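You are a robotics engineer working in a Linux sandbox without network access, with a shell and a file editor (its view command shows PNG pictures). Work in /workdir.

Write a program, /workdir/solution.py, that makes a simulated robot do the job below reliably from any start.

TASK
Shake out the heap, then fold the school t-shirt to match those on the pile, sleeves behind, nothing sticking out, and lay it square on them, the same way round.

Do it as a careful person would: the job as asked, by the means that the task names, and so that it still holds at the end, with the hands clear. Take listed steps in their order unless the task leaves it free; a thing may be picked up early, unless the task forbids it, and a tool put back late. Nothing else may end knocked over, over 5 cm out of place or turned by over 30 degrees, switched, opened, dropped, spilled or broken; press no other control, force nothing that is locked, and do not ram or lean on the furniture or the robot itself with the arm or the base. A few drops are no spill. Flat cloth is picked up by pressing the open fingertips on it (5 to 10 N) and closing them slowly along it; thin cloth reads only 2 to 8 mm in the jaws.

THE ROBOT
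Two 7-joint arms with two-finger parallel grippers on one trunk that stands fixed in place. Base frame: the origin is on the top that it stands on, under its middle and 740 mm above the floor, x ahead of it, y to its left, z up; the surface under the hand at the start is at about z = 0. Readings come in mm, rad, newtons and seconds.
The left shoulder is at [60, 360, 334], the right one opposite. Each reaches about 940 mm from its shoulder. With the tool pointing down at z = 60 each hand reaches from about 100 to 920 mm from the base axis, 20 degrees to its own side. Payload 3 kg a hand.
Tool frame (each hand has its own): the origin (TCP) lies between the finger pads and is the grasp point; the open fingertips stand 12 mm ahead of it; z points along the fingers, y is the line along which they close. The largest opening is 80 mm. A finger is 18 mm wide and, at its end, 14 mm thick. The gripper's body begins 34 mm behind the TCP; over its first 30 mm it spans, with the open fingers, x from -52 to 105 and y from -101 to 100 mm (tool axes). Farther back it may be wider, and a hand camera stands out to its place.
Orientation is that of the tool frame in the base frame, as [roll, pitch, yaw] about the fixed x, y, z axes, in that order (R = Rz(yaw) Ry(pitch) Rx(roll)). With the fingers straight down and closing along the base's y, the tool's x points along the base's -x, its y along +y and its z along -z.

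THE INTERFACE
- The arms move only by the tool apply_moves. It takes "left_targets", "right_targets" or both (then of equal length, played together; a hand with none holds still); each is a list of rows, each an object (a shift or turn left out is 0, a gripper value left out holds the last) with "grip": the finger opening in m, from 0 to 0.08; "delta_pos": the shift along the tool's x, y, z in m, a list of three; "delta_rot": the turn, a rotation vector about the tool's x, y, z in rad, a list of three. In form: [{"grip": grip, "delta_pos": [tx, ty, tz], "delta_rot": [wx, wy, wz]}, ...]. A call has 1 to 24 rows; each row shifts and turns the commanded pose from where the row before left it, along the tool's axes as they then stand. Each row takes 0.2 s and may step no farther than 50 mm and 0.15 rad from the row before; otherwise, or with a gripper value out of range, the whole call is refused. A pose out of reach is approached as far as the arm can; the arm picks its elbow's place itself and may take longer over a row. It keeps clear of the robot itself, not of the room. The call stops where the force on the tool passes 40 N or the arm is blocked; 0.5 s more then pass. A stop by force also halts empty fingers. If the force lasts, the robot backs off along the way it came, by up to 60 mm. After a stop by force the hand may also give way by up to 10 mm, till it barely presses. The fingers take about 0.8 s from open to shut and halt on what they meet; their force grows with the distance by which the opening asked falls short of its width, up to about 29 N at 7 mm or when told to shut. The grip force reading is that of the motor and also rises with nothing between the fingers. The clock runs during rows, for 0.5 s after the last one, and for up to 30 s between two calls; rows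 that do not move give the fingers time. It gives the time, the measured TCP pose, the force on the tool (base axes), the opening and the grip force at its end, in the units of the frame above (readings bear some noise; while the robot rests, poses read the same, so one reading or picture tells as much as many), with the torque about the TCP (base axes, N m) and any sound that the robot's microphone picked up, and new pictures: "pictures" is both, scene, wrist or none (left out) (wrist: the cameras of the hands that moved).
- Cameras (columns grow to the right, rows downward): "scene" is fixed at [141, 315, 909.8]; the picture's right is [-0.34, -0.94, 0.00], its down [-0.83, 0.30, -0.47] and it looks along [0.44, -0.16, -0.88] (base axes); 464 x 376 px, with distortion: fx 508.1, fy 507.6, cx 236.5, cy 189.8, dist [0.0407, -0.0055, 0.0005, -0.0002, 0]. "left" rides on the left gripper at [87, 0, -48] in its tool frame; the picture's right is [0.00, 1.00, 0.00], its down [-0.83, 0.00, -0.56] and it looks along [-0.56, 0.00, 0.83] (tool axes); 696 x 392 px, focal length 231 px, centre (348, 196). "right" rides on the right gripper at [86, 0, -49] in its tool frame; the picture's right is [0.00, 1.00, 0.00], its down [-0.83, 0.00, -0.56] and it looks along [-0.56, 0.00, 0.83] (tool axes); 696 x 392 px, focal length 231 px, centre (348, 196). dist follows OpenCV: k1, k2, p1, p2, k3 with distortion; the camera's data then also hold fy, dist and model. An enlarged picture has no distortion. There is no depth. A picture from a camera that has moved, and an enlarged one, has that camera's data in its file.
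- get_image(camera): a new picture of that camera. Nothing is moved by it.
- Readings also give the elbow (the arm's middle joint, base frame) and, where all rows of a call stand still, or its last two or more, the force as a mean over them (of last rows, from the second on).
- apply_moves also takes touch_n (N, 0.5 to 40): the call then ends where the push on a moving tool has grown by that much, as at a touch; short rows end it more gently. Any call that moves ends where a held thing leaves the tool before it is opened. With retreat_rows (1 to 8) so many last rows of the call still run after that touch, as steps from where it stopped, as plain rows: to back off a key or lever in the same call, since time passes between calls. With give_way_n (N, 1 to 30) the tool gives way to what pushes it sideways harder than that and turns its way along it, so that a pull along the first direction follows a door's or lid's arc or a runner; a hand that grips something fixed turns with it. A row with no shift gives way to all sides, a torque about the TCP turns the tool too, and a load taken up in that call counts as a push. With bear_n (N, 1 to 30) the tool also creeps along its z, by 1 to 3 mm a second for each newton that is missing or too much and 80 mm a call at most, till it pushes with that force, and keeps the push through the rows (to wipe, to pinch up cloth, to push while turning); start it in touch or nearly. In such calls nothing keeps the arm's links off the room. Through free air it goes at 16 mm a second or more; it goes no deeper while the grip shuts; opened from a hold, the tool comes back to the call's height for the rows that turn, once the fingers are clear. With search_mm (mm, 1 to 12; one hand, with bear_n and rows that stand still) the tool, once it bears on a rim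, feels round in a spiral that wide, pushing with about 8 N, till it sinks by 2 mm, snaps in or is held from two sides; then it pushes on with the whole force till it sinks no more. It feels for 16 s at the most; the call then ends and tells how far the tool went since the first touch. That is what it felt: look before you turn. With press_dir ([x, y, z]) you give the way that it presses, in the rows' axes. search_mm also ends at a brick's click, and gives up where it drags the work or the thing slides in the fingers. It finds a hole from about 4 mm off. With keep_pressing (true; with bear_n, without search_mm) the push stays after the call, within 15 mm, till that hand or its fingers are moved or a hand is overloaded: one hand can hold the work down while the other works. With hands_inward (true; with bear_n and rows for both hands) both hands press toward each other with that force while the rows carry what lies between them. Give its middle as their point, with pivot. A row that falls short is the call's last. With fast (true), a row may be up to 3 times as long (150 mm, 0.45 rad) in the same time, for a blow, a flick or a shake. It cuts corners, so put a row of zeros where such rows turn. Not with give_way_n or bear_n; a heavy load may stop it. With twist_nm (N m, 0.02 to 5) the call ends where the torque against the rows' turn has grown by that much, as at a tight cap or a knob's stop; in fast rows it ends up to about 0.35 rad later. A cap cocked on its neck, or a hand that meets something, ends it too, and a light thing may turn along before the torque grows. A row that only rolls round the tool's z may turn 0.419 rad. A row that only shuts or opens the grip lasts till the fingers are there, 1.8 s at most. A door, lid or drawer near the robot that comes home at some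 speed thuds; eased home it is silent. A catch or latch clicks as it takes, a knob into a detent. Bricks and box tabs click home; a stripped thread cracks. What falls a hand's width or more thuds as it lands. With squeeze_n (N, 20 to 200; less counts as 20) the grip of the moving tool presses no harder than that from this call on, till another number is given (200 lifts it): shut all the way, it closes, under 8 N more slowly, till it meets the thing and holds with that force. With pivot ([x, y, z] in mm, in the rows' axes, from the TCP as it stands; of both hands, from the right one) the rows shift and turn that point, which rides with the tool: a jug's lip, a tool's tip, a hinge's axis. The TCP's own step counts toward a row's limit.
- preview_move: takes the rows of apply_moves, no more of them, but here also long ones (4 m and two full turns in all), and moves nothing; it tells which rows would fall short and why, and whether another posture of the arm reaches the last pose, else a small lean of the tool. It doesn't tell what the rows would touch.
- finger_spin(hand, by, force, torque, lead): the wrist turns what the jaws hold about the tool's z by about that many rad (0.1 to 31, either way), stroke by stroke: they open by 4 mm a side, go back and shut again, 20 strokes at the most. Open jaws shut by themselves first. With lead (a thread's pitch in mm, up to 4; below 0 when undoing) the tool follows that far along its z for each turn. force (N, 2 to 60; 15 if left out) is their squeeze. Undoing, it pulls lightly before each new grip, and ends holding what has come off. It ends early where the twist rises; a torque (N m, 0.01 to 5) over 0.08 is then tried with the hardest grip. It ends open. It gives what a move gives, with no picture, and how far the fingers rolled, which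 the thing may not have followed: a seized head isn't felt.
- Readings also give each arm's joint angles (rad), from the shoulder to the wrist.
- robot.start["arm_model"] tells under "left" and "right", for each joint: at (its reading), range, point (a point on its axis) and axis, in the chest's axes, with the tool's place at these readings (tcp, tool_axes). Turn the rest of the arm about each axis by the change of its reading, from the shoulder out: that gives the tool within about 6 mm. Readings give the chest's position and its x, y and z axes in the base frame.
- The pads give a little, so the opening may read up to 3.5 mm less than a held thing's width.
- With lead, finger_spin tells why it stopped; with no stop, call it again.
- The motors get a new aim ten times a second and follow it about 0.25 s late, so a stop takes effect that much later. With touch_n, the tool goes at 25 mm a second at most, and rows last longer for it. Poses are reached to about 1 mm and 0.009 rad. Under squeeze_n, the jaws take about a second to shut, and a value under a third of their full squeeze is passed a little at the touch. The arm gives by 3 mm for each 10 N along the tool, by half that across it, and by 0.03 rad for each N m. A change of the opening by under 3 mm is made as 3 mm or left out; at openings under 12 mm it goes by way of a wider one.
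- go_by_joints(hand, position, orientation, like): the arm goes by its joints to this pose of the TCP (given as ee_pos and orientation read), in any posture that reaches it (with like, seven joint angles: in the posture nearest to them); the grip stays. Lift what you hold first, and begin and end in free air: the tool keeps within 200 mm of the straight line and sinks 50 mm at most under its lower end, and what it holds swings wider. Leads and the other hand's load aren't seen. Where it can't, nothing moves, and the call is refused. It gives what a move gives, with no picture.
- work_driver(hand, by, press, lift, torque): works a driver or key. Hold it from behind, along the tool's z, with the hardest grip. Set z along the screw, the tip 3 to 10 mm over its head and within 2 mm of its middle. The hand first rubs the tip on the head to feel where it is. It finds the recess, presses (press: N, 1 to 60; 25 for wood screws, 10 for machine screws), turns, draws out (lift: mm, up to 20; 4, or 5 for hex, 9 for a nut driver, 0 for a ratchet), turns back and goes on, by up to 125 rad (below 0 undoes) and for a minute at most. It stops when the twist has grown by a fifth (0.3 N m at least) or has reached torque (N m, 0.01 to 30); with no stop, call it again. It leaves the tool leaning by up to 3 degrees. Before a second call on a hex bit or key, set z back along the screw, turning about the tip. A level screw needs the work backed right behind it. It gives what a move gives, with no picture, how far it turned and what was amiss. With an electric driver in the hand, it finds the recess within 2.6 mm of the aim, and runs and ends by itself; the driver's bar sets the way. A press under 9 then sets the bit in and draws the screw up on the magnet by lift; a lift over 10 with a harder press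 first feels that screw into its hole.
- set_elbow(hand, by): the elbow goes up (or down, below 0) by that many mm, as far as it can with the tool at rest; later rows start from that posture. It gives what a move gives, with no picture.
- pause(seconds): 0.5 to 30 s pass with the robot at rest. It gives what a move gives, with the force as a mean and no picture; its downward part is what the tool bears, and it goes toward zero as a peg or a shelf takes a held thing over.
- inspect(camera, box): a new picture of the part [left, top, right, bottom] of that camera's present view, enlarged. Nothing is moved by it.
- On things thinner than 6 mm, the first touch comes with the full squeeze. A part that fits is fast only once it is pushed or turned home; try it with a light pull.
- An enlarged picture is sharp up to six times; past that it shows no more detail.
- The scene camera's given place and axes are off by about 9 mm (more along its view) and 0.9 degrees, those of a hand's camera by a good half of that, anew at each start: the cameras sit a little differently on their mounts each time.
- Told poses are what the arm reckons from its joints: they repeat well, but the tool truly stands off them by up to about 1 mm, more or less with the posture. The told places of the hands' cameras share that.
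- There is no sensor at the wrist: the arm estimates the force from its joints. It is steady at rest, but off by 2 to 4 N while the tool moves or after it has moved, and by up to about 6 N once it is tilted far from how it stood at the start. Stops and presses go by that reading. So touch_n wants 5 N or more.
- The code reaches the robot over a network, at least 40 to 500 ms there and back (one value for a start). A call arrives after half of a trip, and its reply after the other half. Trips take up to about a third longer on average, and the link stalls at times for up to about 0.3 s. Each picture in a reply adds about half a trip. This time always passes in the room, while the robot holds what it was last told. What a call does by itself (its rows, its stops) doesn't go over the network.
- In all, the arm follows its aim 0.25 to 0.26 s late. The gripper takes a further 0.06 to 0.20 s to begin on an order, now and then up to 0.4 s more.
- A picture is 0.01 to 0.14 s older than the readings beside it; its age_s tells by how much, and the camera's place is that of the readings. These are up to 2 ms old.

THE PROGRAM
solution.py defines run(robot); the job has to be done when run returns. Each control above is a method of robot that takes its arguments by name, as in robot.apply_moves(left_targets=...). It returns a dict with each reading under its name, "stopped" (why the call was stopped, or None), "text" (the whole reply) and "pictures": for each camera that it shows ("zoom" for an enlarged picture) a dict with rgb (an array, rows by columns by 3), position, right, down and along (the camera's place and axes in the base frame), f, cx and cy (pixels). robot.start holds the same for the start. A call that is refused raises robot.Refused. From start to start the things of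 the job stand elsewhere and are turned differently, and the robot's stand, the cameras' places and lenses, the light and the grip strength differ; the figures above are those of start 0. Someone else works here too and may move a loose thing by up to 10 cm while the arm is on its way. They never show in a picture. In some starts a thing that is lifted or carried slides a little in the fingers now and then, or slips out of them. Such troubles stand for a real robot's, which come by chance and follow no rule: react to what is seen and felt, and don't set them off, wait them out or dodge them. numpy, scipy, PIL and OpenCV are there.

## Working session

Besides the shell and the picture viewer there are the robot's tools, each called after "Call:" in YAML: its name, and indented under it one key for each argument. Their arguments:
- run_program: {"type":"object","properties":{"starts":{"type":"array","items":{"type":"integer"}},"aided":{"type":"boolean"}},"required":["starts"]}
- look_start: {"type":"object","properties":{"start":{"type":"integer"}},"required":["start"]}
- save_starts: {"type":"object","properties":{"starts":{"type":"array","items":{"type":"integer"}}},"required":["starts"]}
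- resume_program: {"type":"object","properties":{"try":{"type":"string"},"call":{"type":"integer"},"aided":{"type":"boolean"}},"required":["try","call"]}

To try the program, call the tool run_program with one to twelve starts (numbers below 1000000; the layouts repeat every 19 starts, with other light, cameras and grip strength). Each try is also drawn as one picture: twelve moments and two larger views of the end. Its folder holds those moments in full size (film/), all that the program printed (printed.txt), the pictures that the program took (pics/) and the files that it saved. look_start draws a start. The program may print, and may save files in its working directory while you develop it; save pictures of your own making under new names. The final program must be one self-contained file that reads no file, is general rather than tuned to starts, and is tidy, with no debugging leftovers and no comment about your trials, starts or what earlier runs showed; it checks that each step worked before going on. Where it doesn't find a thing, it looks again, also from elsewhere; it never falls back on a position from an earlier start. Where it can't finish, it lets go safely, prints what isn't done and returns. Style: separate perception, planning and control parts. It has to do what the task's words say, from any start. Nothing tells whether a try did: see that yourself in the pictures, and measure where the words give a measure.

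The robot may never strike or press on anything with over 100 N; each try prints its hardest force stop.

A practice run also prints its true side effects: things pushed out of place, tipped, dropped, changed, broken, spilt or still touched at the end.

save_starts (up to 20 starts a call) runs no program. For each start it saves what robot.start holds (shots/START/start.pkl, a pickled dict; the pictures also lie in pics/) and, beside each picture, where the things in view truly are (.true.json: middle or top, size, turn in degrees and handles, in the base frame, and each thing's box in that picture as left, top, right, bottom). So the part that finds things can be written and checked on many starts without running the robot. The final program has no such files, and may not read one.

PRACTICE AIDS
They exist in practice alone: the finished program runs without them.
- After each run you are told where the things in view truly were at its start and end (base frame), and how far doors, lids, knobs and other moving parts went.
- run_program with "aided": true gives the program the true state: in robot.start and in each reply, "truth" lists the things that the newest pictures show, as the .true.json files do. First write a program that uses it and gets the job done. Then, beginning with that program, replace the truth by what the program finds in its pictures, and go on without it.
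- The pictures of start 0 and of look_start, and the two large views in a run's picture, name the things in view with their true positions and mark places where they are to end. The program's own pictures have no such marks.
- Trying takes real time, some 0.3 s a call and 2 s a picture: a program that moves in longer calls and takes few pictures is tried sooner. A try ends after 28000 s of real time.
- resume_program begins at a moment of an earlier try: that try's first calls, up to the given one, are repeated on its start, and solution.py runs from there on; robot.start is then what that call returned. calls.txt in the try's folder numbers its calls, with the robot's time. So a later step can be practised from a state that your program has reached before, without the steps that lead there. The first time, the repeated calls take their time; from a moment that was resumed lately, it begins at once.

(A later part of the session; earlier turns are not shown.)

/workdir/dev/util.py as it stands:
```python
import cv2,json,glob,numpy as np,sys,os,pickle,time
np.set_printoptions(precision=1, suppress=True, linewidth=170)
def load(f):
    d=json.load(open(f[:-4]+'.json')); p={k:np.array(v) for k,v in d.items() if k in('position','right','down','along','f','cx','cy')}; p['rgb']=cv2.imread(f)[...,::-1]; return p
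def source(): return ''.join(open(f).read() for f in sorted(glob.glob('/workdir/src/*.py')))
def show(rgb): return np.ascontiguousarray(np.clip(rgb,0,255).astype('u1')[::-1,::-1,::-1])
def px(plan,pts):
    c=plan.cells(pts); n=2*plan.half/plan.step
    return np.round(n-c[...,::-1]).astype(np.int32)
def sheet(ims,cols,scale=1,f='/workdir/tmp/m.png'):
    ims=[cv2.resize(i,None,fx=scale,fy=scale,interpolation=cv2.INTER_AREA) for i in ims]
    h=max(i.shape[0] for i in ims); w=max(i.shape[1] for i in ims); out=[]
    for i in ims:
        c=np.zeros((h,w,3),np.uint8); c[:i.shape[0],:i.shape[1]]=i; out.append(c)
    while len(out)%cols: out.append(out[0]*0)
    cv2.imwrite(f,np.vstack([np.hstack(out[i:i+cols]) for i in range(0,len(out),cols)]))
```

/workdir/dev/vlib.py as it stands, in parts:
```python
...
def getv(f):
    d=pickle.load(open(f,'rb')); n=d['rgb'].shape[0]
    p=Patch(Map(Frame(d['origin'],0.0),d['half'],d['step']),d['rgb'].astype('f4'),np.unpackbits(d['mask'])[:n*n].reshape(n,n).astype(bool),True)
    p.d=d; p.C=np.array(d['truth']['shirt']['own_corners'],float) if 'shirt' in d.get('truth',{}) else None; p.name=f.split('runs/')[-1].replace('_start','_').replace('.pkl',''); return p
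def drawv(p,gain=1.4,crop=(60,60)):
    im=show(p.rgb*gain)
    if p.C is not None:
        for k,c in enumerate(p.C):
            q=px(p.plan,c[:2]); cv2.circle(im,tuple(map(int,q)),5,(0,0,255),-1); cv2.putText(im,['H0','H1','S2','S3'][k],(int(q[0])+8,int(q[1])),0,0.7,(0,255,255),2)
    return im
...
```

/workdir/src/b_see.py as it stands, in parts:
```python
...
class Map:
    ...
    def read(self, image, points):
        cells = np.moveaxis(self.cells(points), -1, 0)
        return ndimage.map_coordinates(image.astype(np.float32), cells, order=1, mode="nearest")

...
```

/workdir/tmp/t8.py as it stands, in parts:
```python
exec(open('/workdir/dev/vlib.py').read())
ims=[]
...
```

Call:
run_program:
  starts: [0,2,3,4,5,6,7,8,9,10,12,13]
  aided: true

```text
start 0: the program ran to its end; ended at 545 s after 220 calls; force stops 0; side effects: none; picture: runs/037_start0/film.png
truly, at the start (base frame, mm): blue school t-shirt middle [548.0, 330.0, 32.0], its own corners (two of the hem, then the upper outer ends) [[473.0, 358.0, 1.0], [543.0, 336.0, 1.0], [553.0, 220.0, 1.0], [528.0, 423.0, 1.0]], the middle of its top edge [615.0, 276.0, 5.0], 21% lying open; dial middle [800.0, -140.0, 208.0], turned to 0.0 degrees (shut 0.0, open 355.0); kitchen timer middle [800.0, -140.0, 177.0], turned 0.0 degrees; empty can middle [970.0, -100.0, 219.0], turned 0.0 degrees
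truly, at the end (base frame, mm): blue school t-shirt middle [495.0, -35.0, 9.0], its own corners (two of the hem, then the upper outer ends) [[334.0, 82.0, 6.0], [558.0, 228.0, 2.0], [397.0, -10.0, 11.0], [442.0, -248.0, 6.0]], the middle of its top edge [544.0, -209.0, 2.0], 58% lying open; folded school t-shirt middle [316.0, -461.0, 39.0], turned -98.0 degrees; folded school t-shirt middle [315.0, -463.0, 18.0], turned -101.0 degrees; laundry board middle [314.0, -458.0, 4.0], turned -100.0 degrees
truly, parts that move: dial turns from 0 (shut) to 355 (open) degrees: 0 at the start, 0 to 0 on the way, 0 at the end; gadget drawer slides from 0 (shut) to 390 (open) mm: 0 at the start, 0 to 0 on the way, 0 at the end
Looking again: a hand fell short of its way
Looking again: a hand fell short of its way
Looking again: a hand fell short of its way
Looking again: a hand fell short of its way
Looking again: a hand fell short of its way
Looking again: a hand fell short of its way
Looking again: a hand fell short of its way
Looking again: a hand fell short of its way
Looking again: a hand fell short of its way
Looking again: a hand fell short of its way
Looking again: a hand fell short of its way
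Looking again: a hand fell short of its way
Not done: the shirt is not folded and on the pile

start 2: the program ran to its end; ended at 365 s after 194 calls; force stops 1, the hardest at 40 N; side effects: pile board was pushed out of place; picture: runs/037_start2/film.png
truly, at the start (base frame, mm): blue school t-shirt middle [411.0, 501.0, 32.0], its own corners (two of the hem, then the upper outer ends) [[340.0, 465.0, 1.0], [403.0, 501.0, 1.0], [496.0, 430.0, 1.0], [330.0, 549.0, 1.0]], the middle of its top edge [497.0, 514.0, 5.0], 20% lying open; dial middle [750.0, 10.0, 208.0], turned to 0.0 degrees (shut 0.0, open 355.0); kitchen timer middle [750.0, 10.0, 177.0], turned 0.0 degrees; empty can middle [920.0, 50.0, 219.0], turned 0.0 degrees; kitchen scale middle [780.0, -250.0, 169.0], turned 0.0 degrees; kitchen scale tare button middle [835.0, -336.0, 179.0], slid to -0.0 (shut 0.0, open 2.0); gadget drawer middle [910.0, -95.0, -4.0], slid to 0.0 (shut 0.0, open 390.0)
truly, at the end (base frame, mm): blue school t-shirt middle [483.0, 24.0, 7.0], its own corners (two of the hem, then the upper outer ends) [[291.0, 142.0, 2.0], [309.0, -104.0, 2.0], [579.0, -198.0, 10.0], [571.0, 267.0, 9.0]], the middle of its top edge [497.0, 31.0, 6.0], 68% lying open; folded school t-shirt middle [323.0, -249.0, 39.0], turned -107.0 degrees
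truly, parts that move: dial turns from 0 (shut) to 355 (open) degrees: 0 at the start, 0 to 0 on the way, 0 at the end; kitchen scale tare button slides from 0 (shut) to 2 (open) mm: -0 at the start, -0 to -0 on the way, -0 at the end; gadget drawer slides from 0 (shut) to 390 (open) mm: 0 at the start, 0 to 0 on the way, 0 at the end; tub drawer slides from 0 (shut) to 390 (open) mm: 0 at the start, 0 to 0 on the way, 0 at the end
Looking again: a hand fell short of its way
Looking again: stopped in row 7 (left hand): the held thing left the tool; the commanded pose is now the measured one
Looking again: stopped in row 3 (right hand): the force on the tool passed its limit at 40 N (the readings are from after the stop); the commanded pose is now the measured one
Looking again: the pile is covered
Looking again: the pile is covered
Looking again: the pile is covered
Looking again: the pile is covered
Looking again: the pile is covered
Looking again: the pile is covered
Looking again: the pile is covered
Looking again: the pile is covered
Looking again: the pile is covered
Not done: the shirt is not folded and on the pile

start 3: the program ran to its end; ended at 647 s after 301 calls; force stops 0; side effects: pile board was pushed out of place; picture: runs/037_start3/film.png
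truly, at the start (base frame, mm): blue school t-shirt middle [470.0, 476.0, 32.0], its own corners (two of the hem, then the upper outer ends) [[391.0, 471.0, 1.0], [463.0, 480.0, 1.0], [521.0, 379.0, 1.0], [414.0, 552.0, 1.0]], the middle of its top edge [554.0, 455.0, 5.0], 21% lying open; dial middle [750.0, 10.0, 208.0], turned to 0.0 degrees (shut 0.0, open 355.0); kitchen timer middle [750.0, 10.0, 177.0], turned 0.0 degrees; empty can middle [920.0, 50.0, 219.0], turned 0.0 degrees
truly, at the end (base frame, mm): blue school t-shirt middle [380.0, 42.0, 8.0], its own corners (two of the hem, then the upper outer ends) [[554.0, -138.0, 16.0], [566.0, 132.0, 17.0], [360.0, 240.0, 1.0], [230.0, -123.0, 12.0]], the middle of its top edge [192.0, 88.0, 2.0], 84% lying open
truly, parts that move: dial turns from 0 (shut) to 355 (open) degrees: 0 at the start, 0 to 0 on the way, 0 at the end; tub drawer slides from 0 (shut) to 390 (open) mm: 0 at the start, 0 to 0 on the way, 0 at the end; kitchen scale tare button slides from 0 (shut) to 2 (open) mm: -0 at the start, -0 to -0 on the way, -0 at the end
Looking again: no cloth between the fingers
Looking again: a hand fell short of its way
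Looking again: a hand fell short of its way
Looking again: a hand fell short of its way
Looking again: a hand fell short of its way
Looking again: a hand fell short of its way
Looking again: a hand fell short of its way
Looking again: a hand fell short of its way
Looking again: a hand fell short of its way
Looking again: a hand fell short of its way
Looking again: a hand fell short of its way
Looking again: a hand fell short of its way
Not done: the shirt is not folded and on the pile

start 4: the program ran to its end; ended at 394 s after 210 calls; force stops 0; side effects: pile board was pushed out of place; picture: runs/037_start4/film.png
truly, at the start (base frame, mm): blue school t-shirt middle [471.0, 475.0, 32.0], its own corners (two of the hem, then the upper outer ends) [[393.0, 460.0, 1.0], [464.0, 478.0, 1.0], [534.0, 385.0, 1.0], [406.0, 544.0, 1.0]], the middle of its top edge [557.0, 465.0, 5.0], 21% lying open; dial middle [750.0, 10.0, 208.0], turned to 0.0 degrees (shut 0.0, open 355.0); kitchen timer middle [750.0, 10.0, 177.0], turned 0.0 degrees; empty can middle [920.0, 50.0, 219.0], turned 0.0 degrees; kitchen scale middle [780.0, -250.0, 169.0], turned 0.0 degrees
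truly, at the end (base frame, mm): blue school t-shirt middle [408.0, 100.0, 15.0], its own corners (two of the hem, then the upper outer ends) [[471.0, 148.0, 4.0], [438.0, 369.0, 11.0], [388.0, 31.0, 25.0], [290.0, -94.0, 4.0]], the middle of its top edge [511.0, -6.0, 2.0], 41% lying open
truly, parts that move: dial turns from 0 (shut) to 355 (open) degrees: 0 at the start, 0 to 0 on the way, 0 at the end; gadget drawer slides from 0 (shut) to 390 (open) mm: 0 at the start, 0 to 0 on the way, 0 at the end; tub drawer slides from 0 (shut) to 390 (open) mm: 0 at the start, 0 to 0 on the way, 0 at the end
Looking again: the pile is covered
Looking again: the pile is covered
Looking again: the pile is covered
Looking again: the pile is covered
Looking again: the pile is covered
Looking again: the pile is covered
Looking again: the pile is covered
Looking again: the pile is covered
Looking again: the pile is covered
Looking again: the pile is covered
Looking again: the pile is covered
Looking again: the pile is covered
Not done: the shirt is not folded and on the pile

start 5: the program ran to its end; ended at 429 s after 172 calls; force stops 0; side effects: none; picture: runs/037_start5/film.png
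truly, at the start (base frame, mm): blue school t-shirt middle [471.0, 402.0, 32.0], its own corners (two of the hem, then the upper outer ends) [[399.0, 368.0, 1.0], [463.0, 402.0, 1.0], [553.0, 328.0, 1.0], [391.0, 453.0, 1.0]], the middle of its top edge [557.0, 412.0, 5.0], 20% lying open; dial middle [800.0, -90.0, 208.0], turned to 0.0 degrees (shut 0.0, open 355.0); kitchen timer middle [800.0, -90.0, 177.0], turned 0.0 degrees; empty can middle [970.0, -50.0, 219.0], turned 0.0 degrees
truly, at the end (base frame, mm): blue school t-shirt middle [499.0, 2.0, 6.0], its own corners (two of the hem, then the upper outer ends) [[584.0, -263.0, 2.0], [419.0, -44.0, 13.0], [592.0, 246.0, 19.0], [308.0, -109.0, 2.0]], the middle of its top edge [397.0, 135.0, 2.0], 63% lying open; folded school t-shirt middle [342.0, -382.0, 39.0], turned -94.0 degrees; folded school t-shirt middle [340.0, -383.0, 18.0], turned -96.0 degrees; laundry board middle [340.0, -379.0, 4.0], turned -95.0 degrees
truly, parts that move: dial turns from 0 (shut) to 355 (open) degrees: 0 at the start, 0 to 0 on the way, 0 at the end; gadget drawer slides from 0 (shut) to 390 (open) mm: 0 at the start, 0 to 0 on the way, 0 at the end; tub drawer slides from 0 (shut) to 390 (open) mm: 0 at the start, 0 to 0 on the way, 0 at the end
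Looking again: a hand fell short of its way
Looking again: a hand fell short of its way
Looking again: a hand fell short of its way
Looking again: a hand fell short of its way
Looking again: a hand fell short of its way
Looking again: a hand fell short of its way
Looking again: a hand fell short of its way
Looking again: a hand fell short of its way
Looking again: a hand fell short of its way
Looking again: a hand fell short of its way
Looking again: a hand fell short of its way
Looking again: a hand fell short of its way
Not done: the shirt is not folded and on the pile

start 6: the program ran to its end; ended at 917 s after 395 calls; force stops 0; side effects: none; picture: runs/037_start6/film.png
truly, at the start (base frame, mm): blue school t-shirt middle [551.0, 421.0, 32.0], its own corners (two of the hem, then the upper outer ends) [[474.0, 437.0, 1.0], [546.0, 426.0, 1.0], [574.0, 313.0, 1.0], [518.0, 509.0, 1.0]], the middle of its top edge [627.0, 378.0, 5.0], 21% lying open; dial middle [800.0, -90.0, 208.0], turned to 0.0 degrees (shut 0.0, open 355.0); kitchen timer middle [800.0, -90.0, 177.0], turned 0.0 degrees
truly, at the end (base frame, mm): blue school t-shirt middle [508.0, 0.0, 8.0], its own corners (two of the hem, then the upper outer ends) [[545.0, 225.0, 34.0], [467.0, 80.0, 2.0], [569.0, -211.0, 1.0], [321.0, 91.0, 4.0]], the middle of its top edge [431.0, -147.0, 2.0], 53% lying open; folded school t-shirt middle [353.0, -395.0, 39.0], turned -77.0 degrees; folded school t-shirt middle [352.0, -386.0, 18.0], turned -80.0 degrees; laundry board middle [349.0, -393.0, 4.0], turned -78.0 degrees
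truly, parts that move: dial turns from 0 (shut) to 355 (open) degrees: 0 at the start, 0 to 0 on the way, 0 at the end; gadget drawer slides from 0 (shut) to 390 (open) mm: 0 at the start, 0 to 0 on the way, 0 at the end; tub drawer slides from 0 (shut) to 390 (open) mm: 0 at the start, 0 to 0 on the way, 0 at the end
Not done: the shirt is not folded and on the pile

start 7: the program ran to its end; ended at 928 s after 428 calls; force stops 0; side effects: none; picture: runs/037_start7/film.png
truly, at the start (base frame, mm): blue school t-shirt middle [474.0, 452.0, 32.0], its own corners (two of the hem, then the upper outer ends) [[396.0, 439.0, 1.0], [467.0, 455.0, 1.0], [533.0, 358.0, 1.0], [412.0, 523.0, 1.0]], the middle of its top edge [560.0, 437.0, 5.0], 20% lying open; dial middle [750.0, -40.0, 208.0], turned to 0.0 degrees (shut 0.0, open 355.0); kitchen timer middle [750.0, -40.0, 177.0], turned 0.0 degrees; empty can middle [920.0, 0.0, 219.0], turned 0.0 degrees
truly, at the end (base frame, mm): blue school t-shirt middle [511.0, 61.0, 9.0], its own corners (two of the hem, then the upper outer ends) [[539.0, -189.0, 2.0], [356.0, -55.0, 2.0], [508.0, 267.0, 6.0], [414.0, 81.0, 17.0]], the middle of its top edge [597.0, 209.0, 18.0], 51% lying open; folded school t-shirt middle [307.0, -320.0, 39.0], turned -83.0 degrees; folded school t-shirt middle [307.0, -313.0, 18.0], turned -86.0 degrees; laundry board middle [304.0, -318.0, 4.0], turned -84.0 degrees
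truly, parts that move: dial turns from 0 (shut) to 355 (open) degrees: 0 at the start, 0 to 0 on the way, 0 at the end; tub drawer slides from 0 (shut) to 390 (open) mm: 0 at the start, 0 to 0 on the way, 0 at the end; kitchen scale tare button slides from 0 (shut) to 2 (open) mm: -0 at the start, -0 to -0 on the way, -0 at the end; gadget drawer slides from 0 (shut) to 390 (open) mm: 0 at the start, 0 to 0 on the way, 0 at the end
Looking again: a hand fell short of its way
Looking again: a hand fell short of its way
Looking again: a hand fell short of its way
Looking again: no cloth between the fingers
Looking again: a hand fell short of its way
Looking again: a hand fell short of its way
Looking again: a hand fell short of its way
Looking again: no cloth between the fingers
Not done: the shirt is not folded and on the pile

start 8: the program ran to its end; ended at 944 s after 415 calls; force stops 0; side effects: none; picture: runs/037_start8/film.png
truly, at the start (base frame, mm): blue school t-shirt middle [502.0, 271.0, 32.0], its own corners (two of the hem, then the upper outer ends) [[423.0, 277.0, 1.0], [496.0, 275.0, 1.0], [538.0, 166.0, 1.0], [459.0, 354.0, 1.0]], the middle of its top edge [582.0, 237.0, 5.0], 21% lying open; dial middle [750.0, -190.0, 208.0], turned to 0.0 degrees (shut 0.0, open 355.0); kitchen timer middle [750.0, -190.0, 177.0], turned 0.0 degrees; empty can middle [920.0, -150.0, 219.0], turned 0.0 degrees
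truly, at the end (base frame, mm): blue school t-shirt middle [426.0, 115.0, 17.0], its own corners (two of the hem, then the upper outer ends) [[384.0, -11.0, 11.0], [311.0, 117.0, 14.0], [433.0, 49.0, 17.0], [426.0, -25.0, 1.0]], the middle of its top edge [429.0, 11.0, 26.0], 30% lying open; folded school t-shirt middle [306.0, -486.0, 39.0], turned -64.0 degrees; folded school t-shirt middle [303.0, -486.0, 18.0], turned -67.0 degrees; laundry board middle [302.0, -485.0, 4.0], turned -65.0 degrees
truly, parts that move: dial turns from 0 (shut) to 355 (open) degrees: 0 at the start, 0 to 0 on the way, 0 at the end; gadget drawer slides from 0 (shut) to 390 (open) mm: 0 at the start, 0 to 0 on the way, 0 at the end; tub drawer slides from 0 (shut) to 390 (open) mm: 0 at the start, 0 to 0 on the way, 0 at the end
Looking again: no cloth between the fingers
Looking again: a hand fell short of its way
Not done: the shirt is not folded and on the pile

start 9: the program ran to its end; ended at 733 s after 309 calls; force stops 0; side effects: none; picture: runs/037_start9/film.png
truly, at the start (base frame, mm): blue school t-shirt middle [543.0, 378.0, 32.0], its own corners (two of the hem, then the upper outer ends) [[465.0, 365.0, 1.0], [536.0, 381.0, 1.0], [603.0, 286.0, 1.0], [480.0, 449.0, 1.0]], the middle of its top edge [629.0, 365.0, 5.0], 21% lying open; dial middle [800.0, -90.0, 208.0], turned to 0.0 degrees (shut 0.0, open 355.0); kitchen timer middle [800.0, -90.0, 177.0], turned 0.0 degrees; empty can middle [970.0, -50.0, 219.0], turned 0.0 degrees
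truly, at the end (base frame, mm): blue school t-shirt middle [524.0, -20.0, 11.0], its own corners (two of the hem, then the upper outer ends) [[391.0, 121.0, 2.0], [536.0, 212.0, 5.0], [409.0, -43.0, 5.0], [534.0, -49.0, 45.0]], the middle of its top edge [545.0, -225.0, 5.0], 46% lying open; folded school t-shirt middle [337.0, -365.0, 39.0], turned -91.0 degrees; folded school t-shirt middle [335.0, -364.0, 18.0], turned -94.0 degrees; laundry board middle [334.0, -362.0, 4.0], turned -92.0 degrees
truly, parts that move: dial turns from 0 (shut) to 355 (open) degrees: 0 at the start, 0 to 0 on the way, 0 at the end; gadget drawer slides from 0 (shut) to 390 (open) mm: 0 at the start, 0 to 0 on the way, 0 at the end
Looking again: a hand fell short of its way
Looking again: a hand fell short of its way
Looking again: a hand fell short of its way
Looking again: a hand fell short of its way
Looking again: a hand fell short of its way
Looking again: a hand fell short of its way
Looking again: a hand fell short of its way
Looking again: a hand fell short of its way
Looking again: a hand fell short of its way
Looking again: a hand fell short of its way
Looking again: a hand fell short of its way
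Looking again: a hand fell short of its way
Not done: the shirt is not folded and on the pile

start 10: the program ran to its end; ended at 928 s after 362 calls; force stops 0; side effects: none; picture: runs/037_start10/film.png
truly, at the start (base frame, mm): blue school t-shirt middle [490.0, 439.0, 32.0], its own corners (two of the hem, then the upper outer ends) [[414.0, 462.0, 1.0], [485.0, 444.0, 1.0], [502.0, 329.0, 1.0], [465.0, 530.0, 1.0]], the middle of its top edge [561.0, 388.0, 5.0], 21% lying open; dial middle [800.0, -40.0, 208.0], turned to 0.0 degrees (shut 0.0, open 355.0); kitchen timer middle [800.0, -40.0, 177.0], turned 0.0 degrees
truly, at the end (base frame, mm): blue school t-shirt middle [385.0, 92.0, 8.0], its own corners (two of the hem, then the upper outer ends) [[525.0, -118.0, 3.0], [265.0, -119.0, 9.0], [248.0, 203.0, 30.0], [594.0, 227.0, 7.0]], the middle of its top edge [359.0, 279.0, 2.0], 77% lying open; folded school t-shirt middle [322.0, -288.0, 39.0], turned -93.0 degrees; folded school t-shirt middle [320.0, -288.0, 18.0], turned -96.0 degrees; laundry board middle [319.0, -284.0, 4.0], turned -94.0 degrees; kitchen timer middle [800.0, -40.0, 177.0], turned 0.0 degrees; dial middle [800.0, -40.0, 208.0], turned to 0.0 degrees (shut 0.0, open 355.0)
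truly, parts that move: dial turns from 0 (shut) to 355 (open) degrees: 0 at the start, 0 to 0 on the way, 0 at the end; tub drawer slides from 0 (shut) to 390 (open) mm: 0 at the start, 0 to 0 on the way, 0 at the end; gadget drawer slides from 0 (shut) to 390 (open) mm: 0 at the start, 0 to 0 on the way, 0 at the end; kitchen scale tare button slides from 0 (shut) to 2 (open) mm: -0 at the start, -0 to -0 on the way, -0 at the end
Looking again: no cloth between the fingers
Not done: the shirt is not folded and on the pile

start 12: the program ran to its end; ended at 923 s after 414 calls; force stops 0; side effects: none; picture: runs/037_start12/film.png
truly, at the start (base frame, mm): blue school t-shirt middle [495.0, 309.0, 32.0], its own corners (two of the hem, then the upper outer ends) [[416.0, 304.0, 1.0], [488.0, 313.0, 1.0], [545.0, 211.0, 1.0], [439.0, 386.0, 1.0]], the middle of its top edge [579.0, 288.0, 5.0], 20% lying open; dial middle [750.0, -190.0, 208.0], turned to 0.0 degrees (shut 0.0, open 355.0)
truly, at the end (base frame, mm): blue school t-shirt middle [392.0, 53.0, 13.0], its own corners (two of the hem, then the upper outer ends) [[361.0, -101.0, 2.0], [341.0, -184.0, 3.0], [395.0, 61.0, 1.0], [421.0, 153.0, 1.0]], the middle of its top edge [415.0, 248.0, 2.0], 41% lying open; folded school t-shirt middle [302.0, -493.0, 39.0], turned -99.0 degrees; folded school t-shirt middle [301.0, -494.0, 18.0], turned -102.0 degrees; laundry board middle [300.0, -489.0, 4.0], turned -101.0 degrees
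truly, parts that move: dial turns from 0 (shut) to 355 (open) degrees: 0 at the start, 0 to 0 on the way, 0 at the end; gadget drawer slides from 0 (shut) to 390 (open) mm: 0 at the start, 0 to 0 on the way, 0 at the end; tub drawer slides from 0 (shut) to 390 (open) mm: 0 at the start, 0 to 0 on the way, 0 at the end
Looking again: a hand fell short of its way
Looking again: a hand fell short of its way
Looking again: no cloth between the fingers
Looking again: a hand fell short of its way
Looking again: no cloth between the fingers
Looking again: a hand fell short of its way
Looking again: the sides did not fold straight
Not done: the shirt is not folded and on the pile

start 13: the program ran to its end; ended at 922 s after 407 calls; force stops 0; side effects: none; picture: runs/037_start13/film.png
truly, at the start (base frame, mm): blue school t-shirt middle [479.0, 456.0, 32.0], its own corners (two of the hem, then the upper outer ends) [[400.0, 466.0, 1.0], [473.0, 461.0, 1.0], [510.0, 351.0, 1.0], [438.0, 542.0, 1.0]], the middle of its top edge [557.0, 419.0, 5.0], 20% lying open; dial middle [750.0, -40.0, 208.0], turned to 0.0 degrees (shut 0.0, open 355.0); kitchen timer middle [750.0, -40.0, 177.0], turned 0.0 degrees; empty can middle [920.0, 0.0, 219.0], turned 0.0 degrees; kitchen scale middle [780.0, -300.0, 169.0], turned 0.0 degrees
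truly, at the end (base frame, mm): blue school t-shirt middle [488.0, -24.0, 9.0], its own corners (two of the hem, then the upper outer ends) [[584.0, 231.0, 9.0], [399.0, 58.0, 2.0], [461.0, -200.0, 1.0], [322.0, 28.0, 9.0]], the middle of its top edge [451.0, -190.0, 13.0], 51% lying open; folded school t-shirt middle [300.0, -346.0, 39.0], turned -105.0 degrees; folded school t-shirt middle [298.0, -343.0, 18.0], turned -107.0 degrees; laundry board middle [298.0, -343.0, 4.0], turned -106.0 degrees
truly, parts that move: dial turns from 0 (shut) to 355 (open) degrees: 0 at the start, 0 to 0 on the way, 0 at the end; tub drawer slides from 0 (shut) to 390 (open) mm: 0 at the start, 0 to 0 on the way, 0 at the end; kitchen scale tare button slides from 0 (shut) to 2 (open) mm: -0 at the start, -0 to -0 on the way, -0 at the end; gadget drawer slides from 0 (shut) to 390 (open) mm: 0 at the start, 0 to 0 on the way, 0 at the end
Looking again: a hand fell short of its way
Looking again: a hand fell short of its way
Looking again: a hand fell short of its way
Not done: the shirt is not folded and on the pile
```

```bash
cd /workdir && for k in 0 5 9; do echo == $k; grep -B3 "fell short" runs/037_start$k/log.txt | cut -c1-330 | head -24; done
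```

```text
== 0
#192 apply  t=495/2037 l:[574 230  21] F[-1  0  0] w36.2 q3,5=-2.3,-1.1 r:[ 577 -230   22] F[-2  1  0] w36.5 q3,5=0.1,-0.2 
#193 apply  t=497/2044 l:[574 230 130] F[0 0 0] w36.2 q3,5=-2.0,-0.8 r:[ 576 -230  130] F[0 0 2] w36.5 q3,5=0.2,-0.1 
#194 apply  t=502/2051 l:[427 -18 426] F[2 2 0] w80.0 q3,5=-1.6,-0.5 r:[ 376 -514  399] F[-3 -2  1] w80.0 q3,5=-0.1,-0.1  left hand out of reach, approached as far as the arm can: row 20 (row 20: joint 1 at its end (1 is at the shoulder); short by 22.0 mm and 0.122 rad)
PRINT Looking again: a hand fell short of its way
#195 apply  t=503/2053 l:[427 -19 426] F[1 2 0] w49.9 q3,5=-1.6,-0.5 r:[ 376 -514  399] F[-3 -2  1] w49.9 q3,5=-0.1,-0.1 
#196 apply  t=505/2056 l:[428 -18 427] F[ 3  1 -1] w80.0 q3,5=-1.6,-0.5 r:[ 375 -512  400] F[-1 -2  0] w80.0 q3,5=-0.1,-0.1  left hand out of reach, approached as far as the arm can: row 1 (row 1: joint 1 at its end (1 is at the shoulder); short by 21.0 mm and 0.122 rad)
PRINT Looking again: a hand fell short of its way
#197 apply  t=506/2058 l:[428 -18 427] F[ 3  1 -1] w49.9 q3,5=-1.6,-0.5 r:[ 375 -512  400] F[-1 -2  0] w49.9 q3,5=-0.1,-0.1 
#198 apply  t=508/2059 l:[426 -18 429] F[ 3  2 -1] w80.0 q3,5=-1.6,-0.5 r:[ 375 -512  400] F[ 0 -1 -1] w80.0 q3,5=-0.1,-0.1  left hand out of reach, approached as far as the arm can: row 1 (row 1: joint 1 at its end (1 is at the shoulder); short by 21.0 mm and 0.105 rad)
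PRINT Looking again: a hand fell short of its way
#199 apply  t=510/2061 l:[426 -19 428] F[2 2 0] w49.9 q3,5=-1.6,-0.5 r:[ 375 -512  400] F[ 0 -1 -1] w49.9 q3,5=-0.1,-0.1 
#200 apply  t=511/2063 l:[426 -18 430] F[2 1 0] w80.0 q3,5=-1.6,-0.5 r:[ 376 -512  400] F[ 0 -2 -1] w80.0 q3,5=-0.1,-0.1  left hand out of reach, approached as far as the arm can: row 1 (row 1: joint 1 at its end (1 is at the shoulder); short by 19.0 mm and 0.105 rad)
PRINT Looking again: a hand fell short of its way
#201 apply  t=512/2064 l:[426 -18 430] F[2 1 0] w49.9 q3,5=-1.6,-0.5 r:[ 376 -512  400] F[ 1 -1 -1] w49.9 q3,5=-0.1,-0.1 
#202 apply  t=514/2066 l:[426 -18 431] F[ 2  1 -1] w80.0 q3,5=-1.6,-0.5 r:[ 375 -512  400] F[ 1 -2 -1] w80.0 q3,5=-0.1,-0.1  left hand out of reach, approached as far as the arm can: row 1 (row 1: joint 1 at its end (1 is at the shoulder); short by 19.0 mm and 0.087 rad)
PRINT Looking again: a hand fell short of its way
#203 apply  t=516/2067 l:[426 -18 431] F[ 1  1 -1] w49.9 q3,5=-1.6,-0.5 r:[ 375 -512  400] F[ 1 -2 -1] w49.9 q3,5=-0.1,-0.1 
#204 apply  t=517/2068 l:[426 -18 431] F[ 0  1 -1] w80.0 q3,5=-1.6,-0.5 r:[ 375 -512  400] F[ 1 -2 -1] w80.0 q3,5=-0.1,-0.1  left hand out of reach, approached as far as the arm can: row 1 (row 1: joint 1 at its end (1 is at the shoulder); short by 18.0 mm and 0.105 rad)
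PRINT Looking again: a hand fell short of its way
#205 apply  t=519/2069 l:[426 -18 431] F[ 0  1 -1] w49.9 q3,5=-1.6,-0.5 r:[ 375 -512  400] F[ 1 -2 -1] w49.9 q3,5=-0.1,-0.1 
#206 apply  t=520/2071 l:[426 -19 433] F[1 2 0] w80.0 q3,5=-1.6,-0.5 r:[ 375 -512  400] F[ 1 -2 -1] w80.0 q3,5=-0.1,-0.1  left hand out of reach, approached as far as the arm can: row 1 (row 1: joint 1 at its end (1 is at the shoulder); short by 18.0 mm and 0.087 rad)
PRINT Looking again: a hand fell short of its way
#207 apply  t=522/2072 l:[426 -19 432] F[1 2 0] w49.9 q3,5=-1.6,-0.5 r:[ 375 -512  400] F[ 1 -2 -1] w49.9 q3,5=-0.1,-0.1 
#208 apply  t=524/2073 l:[425 -19 433] F[1 1 0] w80.0 q3,5=-1.6,-0.5 r:[ 375 -512  401] F[ 1 -2  0] w80.0 q3,5=-0.1,-0.1  left hand out of reach, approached as far as the arm can: row 1 (row 1: joint 1 at its end (1 is at the shoulder); short by 17.0 mm and 0.07 rad)
== 5
#144 apply  t=380/1960 l:[575 250  22] F[ 0  0 -1] w35.6 q3,5=-2.3,-1.0 r:[ 574 -251   22] F[0 0 2] w36.1 q3,5=0.2,-0.3 
#145 apply  t=381/1972 l:[575 250 130] F[ 2  0 -1] w35.6 q3,5=-2.1,-0.8 r:[ 574 -251  130] F[ 1 -1  2] w36.1 q3,5=0.4,-0.2 
#146 apply  t=386/1978 l:[428 -17 425] F[ 1  1 -2] w79.6 q3,5=-1.6,-0.6 r:[ 374 -512  401] F[ 1 -1  2] w79.9 q3,5=0.0,0.0  left hand out of reach, approached as far as the arm can: row 17 (row 17: joint 1 at its end (1 is at the shoulder); short by 23.0 mm and 0.122 rad)
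PRINT Looking again: a hand fell short of its way
#147 apply  t=387/1980 l:[428 -17 425] F[ 2  1 -2] w49.7 q3,5=-1.6,-0.6 r:[ 374 -511  400] F[1 0 1] w49.7 q3,5=0.0,0.0 
#148 apply  t=389/1982 l:[427 -18 426] F[ 1  1 -1] w79.6 q3,5=-1.6,-0.6 r:[ 376 -513  400] F[1 0 2] w79.9 q3,5=0.0,0.0  left hand out of reach, approached as far as the arm can: row 1 (row 1: joint 1 at its end (1 is at the shoulder); short by 23.0 mm and 0.105 rad)
PRINT Looking again: a hand fell short of its way
#149 apply  t=390/1984 l:[428 -18 427] F[ 2  2 -1] w49.7 q3,5=-1.6,-0.6 r:[ 376 -513  400] F[1 0 2] w49.7 q3,5=0.0,0.0 
#150 apply  t=392/1985 l:[428 -18 428] F[ 1  2 -1] w79.6 q3,5=-1.6,-0.6 r:[ 375 -512  400] F[0 0 2] w79.9 q3,5=0.0,0.0  left hand out of reach, approached as far as the arm can: row 1 (row 1: joint 1 at its end (1 is at the shoulder); short by 21.0 mm and 0.105 rad)
PRINT Looking again: a hand fell short of its way
#151 apply  t=394/1988 l:[428 -18 428] F[ 1  2 -1] w49.7 q3,5=-1.6,-0.6 r:[ 375 -512  400] F[0 0 2] w49.7 q3,5=0.0,0.0 
#152 apply  t=395/1990 l:[427 -18 429] F[ 1  1 -3] w79.6 q3,5=-1.6,-0.6 r:[ 375 -512  400] F[1 0 1] w79.9 q3,5=0.0,0.0  left hand out of reach, approached as far as the arm can: row 1 (row 1: joint 1 at its end (1 is at the shoulder); short by 21.0 mm and 0.087 rad)
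PRINT Looking again: a hand fell short of its way
#153 apply  t=397/1992 l:[427 -18 429] F[ 1  1 -3] w49.7 q3,5=-1.6,-0.6 r:[ 375 -512  400] F[0 0 1] w49.7 q3,5=0.0,0.0 
#154 apply  t=399/1993 l:[426 -18 430] F[ 1  1 -3] w79.6 q3,5=-1.6,-0.6 r:[ 375 -512  400] F[1 0 1] w79.9 q3,5=0.0,0.0  left hand out of reach, approached as far as the arm can: row 1 (row 1: joint 1 at its end (1 is at the shoulder); short by 20.0 mm and 0.087 rad)
PRINT Looking again: a hand fell short of its way
#155 apply  t=400/1996 l:[426 -18 430] F[ 0  2 -2] w49.7 q3,5=-1.6,-0.5 r:[ 375 -512  400] F[0 0 1] w49.7 q3,5=0.0,0.0 
#156 apply  t=402/1998 l:[426 -18 431] F[ 1  1 -2] w79.6 q3,5=-1.6,-0.5 r:[ 376 -513  400] F[1 0 1] w79.9 q3,5=0.0,0.0  left hand out of reach, approached as far as the arm can: row 1 (row 1: joint 1 at its end (1 is at the shoulder); short by 19.0 mm and 0.07 rad)
PRINT Looking again: a hand fell short of its way
#157 apply  t=403/1999 l:[426 -18 431] F[ 1  1 -2] w49.7 q3,5=-1.6,-0.5 r:[ 376 -513  400] F[1 0 1] w49.7 q3,5=0.0,0.0 
#158 apply  t=405/2001 l:[426 -19 432] F[ 2  2 -2] w79.6 q3,5=-1.6,-0.5 r:[ 375 -512  400] F[0 0 1] w79.9 q3,5=0.0,0.0  left hand out of reach, approached as far as the arm can: row 1 (row 1: joint 1 at its end (1 is at the shoulder); short by 18.0 mm and 0.07 rad)
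PRINT Looking again: a hand fell short of its way
#159 apply  t=406/2003 l:[426 -19 432] F[ 2  2 -1] w49.7 q3,5=-1.6,-0.5 r:[ 375 -512  400] F[0 0 1] w49.7 q3,5=0.0,0.0 
#160 apply  t=408/2005 l:[425 -19 432] F[ 2  0 -2] w79.6 q3,5=-1.6,-0.5 r:[ 375 -512  399] F[ 0 -1  1] w79.9 q3,5=0.0,0.0  left hand out of reach, approached as far as the arm can: row 1 (row 1: joint 1 at its end (1 is at the shoulder); short by 17.0 mm and 0.07 rad)
== 9
   shirt [[551.0, 103.0, 9.0], [524.0, -176.0, 17.0], [248.0, -235.0, 10.0], [271.0, 141.0, 28.0]] neck [173.0, -3.0, 8.0] open 0.84 top 30.0 c [367.0, -21.0, 5.0] [('top', [337.0, -365.0], None), ('low', [335.0, -364.0], None)]
   SHIRT hem [567.  -32.5] -0.11 w 305 L 401 face -1 flat True neck 0 sleeves [-329.6  192.6] [-293.2 -231. ]
#111 apply  t=276/1494 l:[ 290 -162  239] F[-2  0  1] w35.8 q3,5=-0.3,0.1 r:[ 524 -253  214] F[0 0 0] w35.7 q3,5=-1.5,-0.9  left hand out of reach, approached as far as the arm can: row 8 (row 8: the arm would meet the other arm; short by 24.0 mm and 0.035 rad)
PRINT Looking again: a hand fell short of its way
--
   shirt [[551.0, 103.0, 9.0], [524.0, -176.0, 17.0], [248.0, -235.0, 10.0], [271.0, 141.0, 28.0]] neck [173.0, -3.0, 8.0] open 0.84 top 30.0 c [367.0, -21.0, 5.0] [('top', [337.0, -365.0], None), ('low', [335.0, -364.0], None)]
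   SHIRT hem [561.7 -30.9] -0.11 w 298 L 392 face -1 flat True neck 0 sleeves [-321.5  188.3] [-288.4 -224.3]
#120 apply  t=296/1522 l:[ 295 -152  255] F[-2 -1  0] w36.2 q3,5=-0.3,0.1 r:[ 517 -277  228] F[0 1 0] w36.3 q3,5=-1.4,-0.8  left hand out of reach, approached as far as the arm can: row 8 (row 8: the arm would meet the other arm; short by 21.0 mm and 0.035 rad)
PRINT Looking again: a hand fell short of its way
--
   shirt [[551.0, 103.0, 9.0], [524.0, -176.0, 17.0], [248.0, -235.0, 10.0], [271.0, 141.0, 28.0]] neck [173.0, -3.0, 8.0] open 0.84 top 30.0 c [367.0, -21.0, 5.0] [('top', [337.0, -365.0], None), ('low', [335.0, -364.0], None)]
   SHIRT hem [561.7 -31.5] -0.11 w 298 L 392 face -1 flat True neck 0 sleeves [-321.2  187.9] [-285.1 -225.6]
#129 apply  t=318/1552 l:[ 299 -152  258] F[-2  1  1] w36.3 q3,5=-0.3,0.1 r:[ 514 -290  234] F[-1  0  0] w35.5 q3,5=-1.4,-0.8  left hand out of reach, approached as far as the arm can: row 7 (row 7: the arm would meet the other arm; short by 12.0 mm and 0.017 rad)
PRINT Looking again: a hand fell short of its way
--
   shirt [[551.0, 103.0, 9.0], [524.0, -176.0, 17.0], [248.0, -235.0, 10.0], [271.0, 141.0, 28.0]] neck [173.0, -3.0, 8.0] open 0.84 top 30.0 c [367.0, -21.0, 5.0] [('top', [337.0, -365.0], None), ('low', [335.0, -364.0], None)]
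   SHIRT hem [562.  -31.3] -0.10 w 298 L 392 face -1 flat True neck 0 sleeves [-321.1  188.6] [-288.6 -223.8]
#138 apply  t=338/1579 l:[ 298 -151  257] F[0 0 0] w35.5 q3,5=-0.3,0.1 r:[ 515 -290  234] F[-1  0  0] w36.5 q3,5=-1.4,-0.8  left hand out of reach, approached as far as the arm can: row 7 (row 7: the arm would meet the other arm; short by 12.0 mm and 0.017 rad)
PRINT Looking again: a hand fell short of its way
--
   shirt [[551.0, 103.0, 9.0], [524.0, -176.0, 17.0], [248.0, -235.0, 10.0], [271.0, 141.0, 28.0]] neck [173.0, -3.0, 8.0] open 0.84 top 30.0 c [367.0, -21.0, 5.0] [('top', [337.0, -365.0], None), ('low', [335.0, -364.0], None)]
   SHIRT hem [562.  -31.6] -0.11 w 298 L 391 face -1 flat True neck 0 sleeves [-321.5  188.2] [-288.  -224.3]
#147 apply  t=356/1604 l:[ 297 -150  258] F[-2  2 -1] w35.7 q3,5=-0.3,0.1 r:[ 515 -289  235] F[ 1  1 -1] w36.2 q3,5=-1.4,-0.8  left hand out of reach, approached as far as the arm can: row 7 (row 7: the arm would meet the other arm; short by 12.0 mm and 0.017 rad)
PRINT Looking again: a hand fell short of its way
```

```bash
cd /workdir && for k in 0 2 3 4 5 6 7 8 9 10 12 13; do echo "$k: $(grep LOOK runs/037_start$k/log.txt | grep -v look_at | sed -E "s/.*LOOK v([0-9]+).*after \[(.*)\] area ([0-9]+)...$/\1\2\3/" | tr -d "'" | tr '\n' ' ')"; done
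```

```text
0: 0129 02shake52 03ends101 04sleeves101 06hem117 07hem94 09hem111 11hem112 12fold91 13fold67 15fold35 16shake43 17shake48 18shake63 
2: 0129 02shake51 03ends100 04hem115 05hem41 07shake79 08shake51 09ends51 10shake68 11ends103 
3: 0129 02shake55 03ends101 05hem120 06hem117 07hem116 08sleeves96 09sleeves103 10sleeves85 11ends91 12sleeves101 13sleeves73 14sleeves82 15ends87 16sleeves103 17hem120 18sleeves104 19sleeves11 20shake51 21shake45 22ends111 
4: 0130 02shake44 03ends104 04hem131 05shake55 06ends82 07sleeves122 08sleeves95 09sleeves108 10hem134 
5: 0129 02shake54 03ends103 04hem113 05hem120 06hem117 07fold96 08fold70 10fold36 11shake49 12shake49 
6: 0129 02shake46 03ends96 04hem107 05sleeves88 06sleeves96 07hem100 08hem110 09sleeves86 10sleeves93 11hem100 12sleeves98 13sleeves94 14hem100 15hem108 16sleeves82 17sleeves75 18sleeves93 19hem109 20hem112 21hem111 22hem110 23sleeves79 24sleeves103 25hem106 26sleeves94 27sleeves93 28hem101 29sleeves86 30sleeves90 31hem103 32hem103 
7: 0129 02shake52 03ends98 04hem124 05hem110 06shake57 07ends88 08sleeves100 09hem116 10hem96 11sleeves114 12sleeves86 13sleeves102 14hem122 15hem121 16sleeves94 17sleeves106 18hem124 19fold95 21fold87 22ends75 23sleeves94 24sleeves76 25sleeves75 26shake57 27ends77 28sleeves73 29sleeves74 30ends80 31sleeves61 32shake55 33ends63 
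8: 0128 02shake51 03ends96 04sleeves97 05hem109 06hem112 07hem98 08sleeves75 09ends76 10sleeves105 11hem111 12fold93 13fold73 15fold41 16shake56 17ends89 18sleeves105 19hem114 20hem113 22fold109 23hem110 24sleeves90 25sleeves99 26hem113 27hem107 28sleeves86 29sleeves103 30hem114 31fold92 32fold67 34fold36 35shake31 36shake35 
9: 0129 02shake54 03ends98 04hem95 05hem129 06hem116 07sleeves98 08sleeves108 09hem126 11fold120 13fold120 15fold120 17fold120 19fold120 21fold120 22fold94 23fold76 25fold42 26shake47 27ends80 28sleeves95 29sleeves98 30sleeves102 31ends92 32sleeves90 
10: 0128 02shake54 03ends98 05hem109 06sleeves100 07sleeves101 08hem118 09hem111 10ends92 11sleeves101 12sleeves82 13sleeves102 14hem114 15fold90 17fold82 18shake53 19shake55 20shake60 21shake60 22shake48 23shake52 24ends91 25sleeves99 26sleeves86 27sleeves99 28ends76 29sleeves102 30hem114 
12: 0131 02shake27 03shake25 04shake56 05shake70 06shake77 07ends98 08ends95 09shake60 10ends58 11ends76 12sleeves117 13hem133 14hem132 16fold104 17sleeves98 18shake96 19sleeves108 20hem115 21shake62 22shake42 23shake64 24ends88 25ends95 26shake58 27ends119 28hem114 29hem111 30hem111 31fold97 32fold77 34fold75 35shake47 
13: 0129 02shake56 03ends99 04hem118 05hem36 06shake50 07ends103 08sleeves98 09hem109 10hem106 11ends74 12sleeves108 13hem111 14hem114 15hem113 16ends82 17ends80 18sleeves104 19hem118 20fold89 22fold66 23shake55 24shake47 25shake53 26shake56 27shake54 28ends70 29ends72 30ends71 31shake68 
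```

```bash
cd /workdir && cat dev/views.py; cat > dev/seq.py <<'E'
exec(open('/workdir/dev/vlib.py').read())
cols,scale=int(sys.argv[1]),float(sys.argv[2]); ims=[]
for pat in sys.argv[3:]:
    for f in sorted(glob.glob(f'/workdir/runs/{pat}.pkl')):
        p=getv(f); im=drawv(p,1.35) if p.d.get('kind')=='look' else show(p.rgb*1.35)
        n=im.shape[0]; 
        if n>700: im=im[90:-90,50:-50]
        else: im=im[10:-10]
        im=np.ascontiguousarray(im); cv2.putText(im,p.name[4:]+' '+(p.d['steps'] or [''])[-1],(5,32),0,1.2,(255,255,255),3); ims.append(im)
sheet(ims,cols,scale)
E
python3 dev/seq.py 5 0.5 '037_start0/v0[2-9]' '037_start0/v1[0-5]' '037_start5/v0[4-9]' '037_start5/v10'
```

```text
exec(open('/workdir/dev/util.py').read()); exec(source())
def getv(f):
    d=pickle.load(open(f,'rb')); n=d['rgb'].shape[0]
    p=Patch(Map(Frame(d['origin'],0.0),d['half'],d['step']),d['rgb'].astype('f4'),np.unpackbits(d['mask'])[:n*n].reshape(n,n).astype(bool),True)
    p.d=d; p.C=np.array(d['truth']['shirt']['own_corners'],float) if 'shirt' in d.get('truth',{}) else None; p.name=f.split('runs/')[-1].replace('_start','_').replace('.pkl',''); return p
def drawv(p,gain=1.4,crop=(60,60)):
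    im=show(p.rgb*gain)
    if p.C is not None:
        for k,c in enumerate(p.C):
            q=px(p.plan,c[:2]); cv2.circle(im,tuple(map(int,q)),5,(0,0,255),-1); cv2.putText(im,['H0','H1','S2','S3'][k],(int(q[0])+8,int(q[1])),0,0.7,(0,255,255),2)
    return im
def trim(im,p,a=(110,60),text=''):
    im=np.ascontiguousarray(im[a[0]:-a[0],a[1]:-a[1]]); cv2.putText(im,p.name+' '+text,(5,22),0,0.75,(255,255,255),2); return im
if __name__=='__main__':
    ims=[]
    for pat in sys.argv[3:]:
        for f in sorted(glob.glob('/workdir/runs/'+pat+'.pkl')):
            p=getv(f); l=p.d.get('last'); ims.append(trim(drawv(p),p,text=str(l[0] if l else '')))
    sheet(ims,int(sys.argv[1]),float(sys.argv[2]))
```

View /workdir/tmp/m.png

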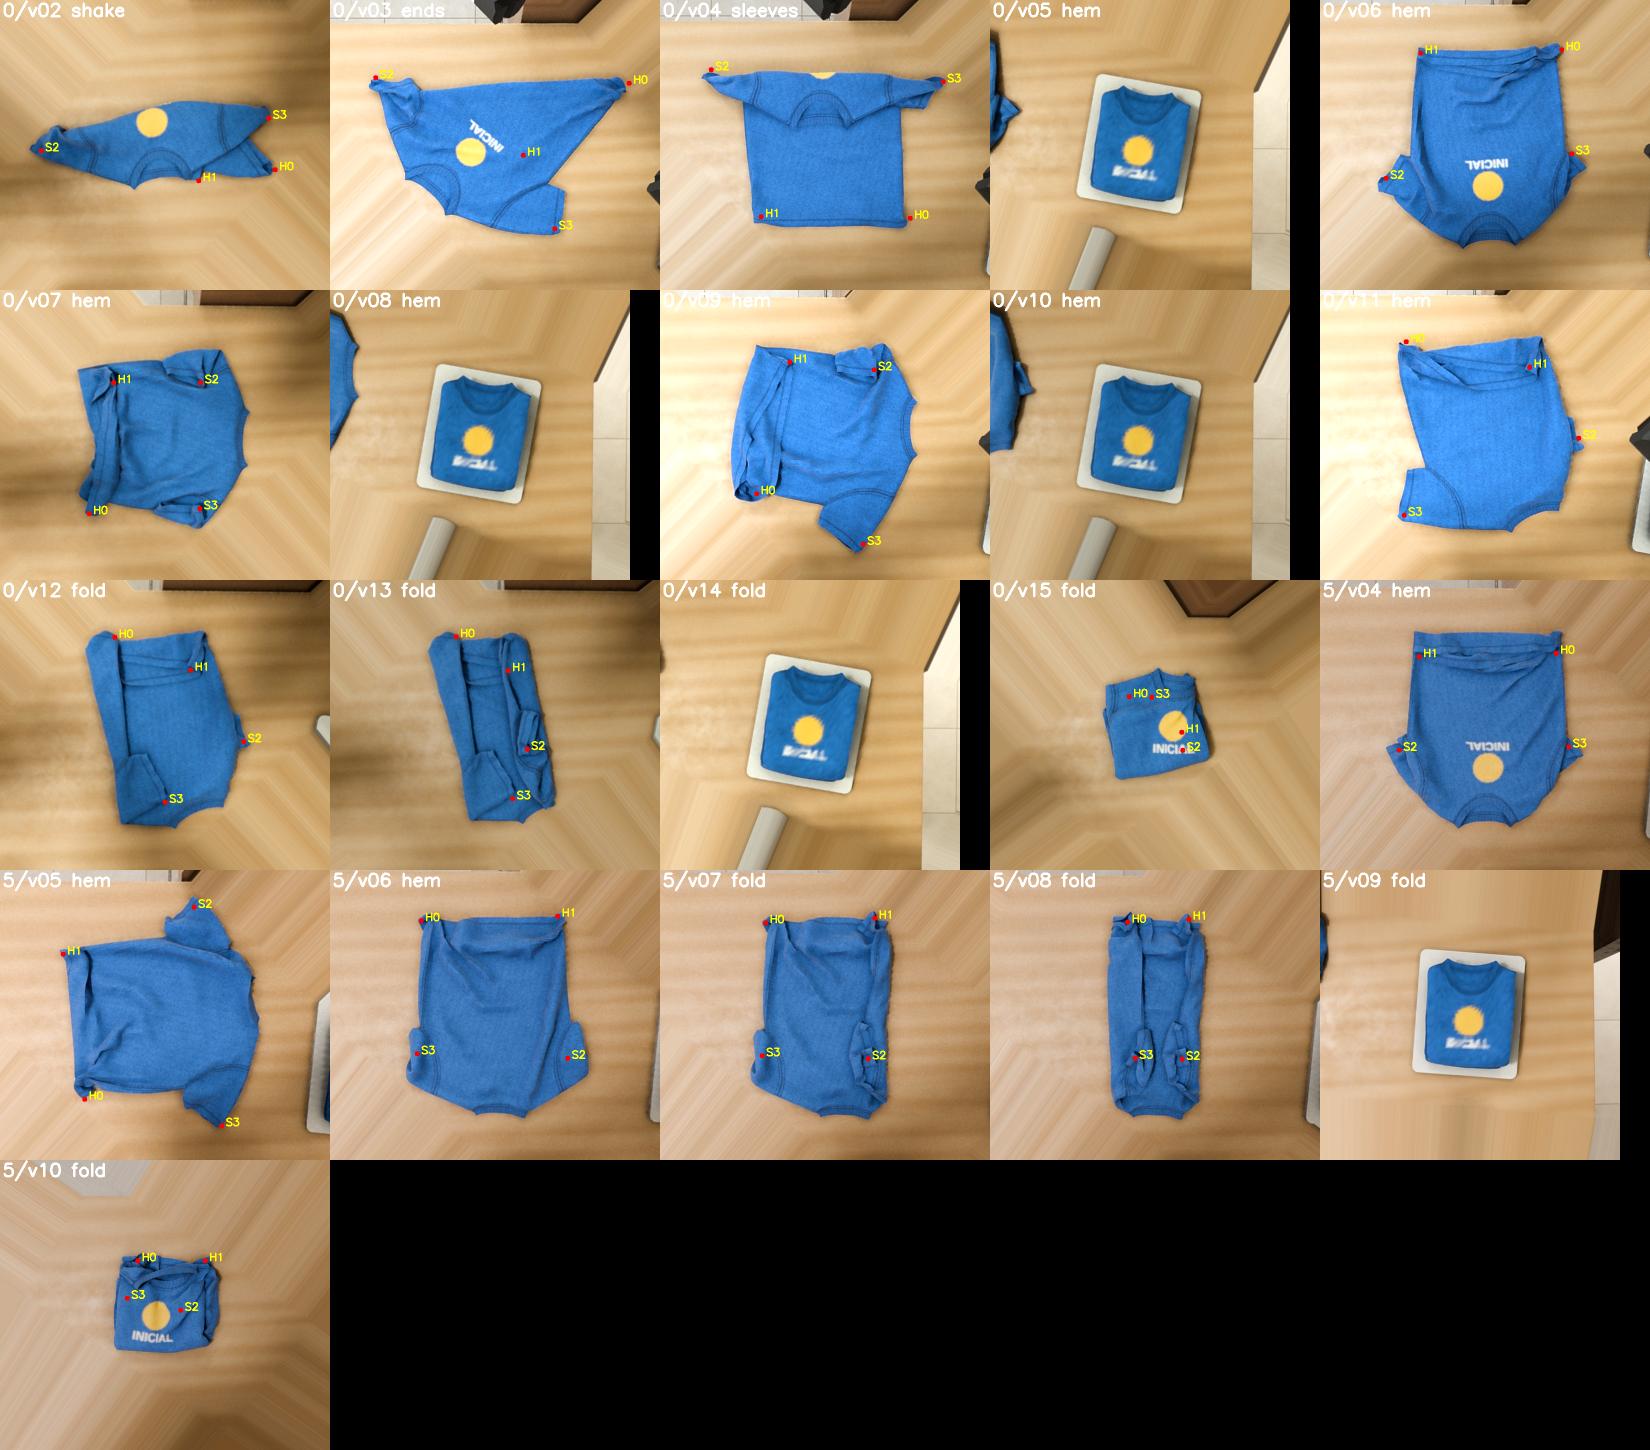

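```bash
cd /workdir && python3 dev/seq.py 6 0.42 '037_start6/v0[2-9]' '037_start6/v1[0-9]' '037_start6/v2[0-5]'  '037_start7/v0[3-9]' '037_start7/v1[0-9]' '037_start7/v21'
```

```text
(no output)
```

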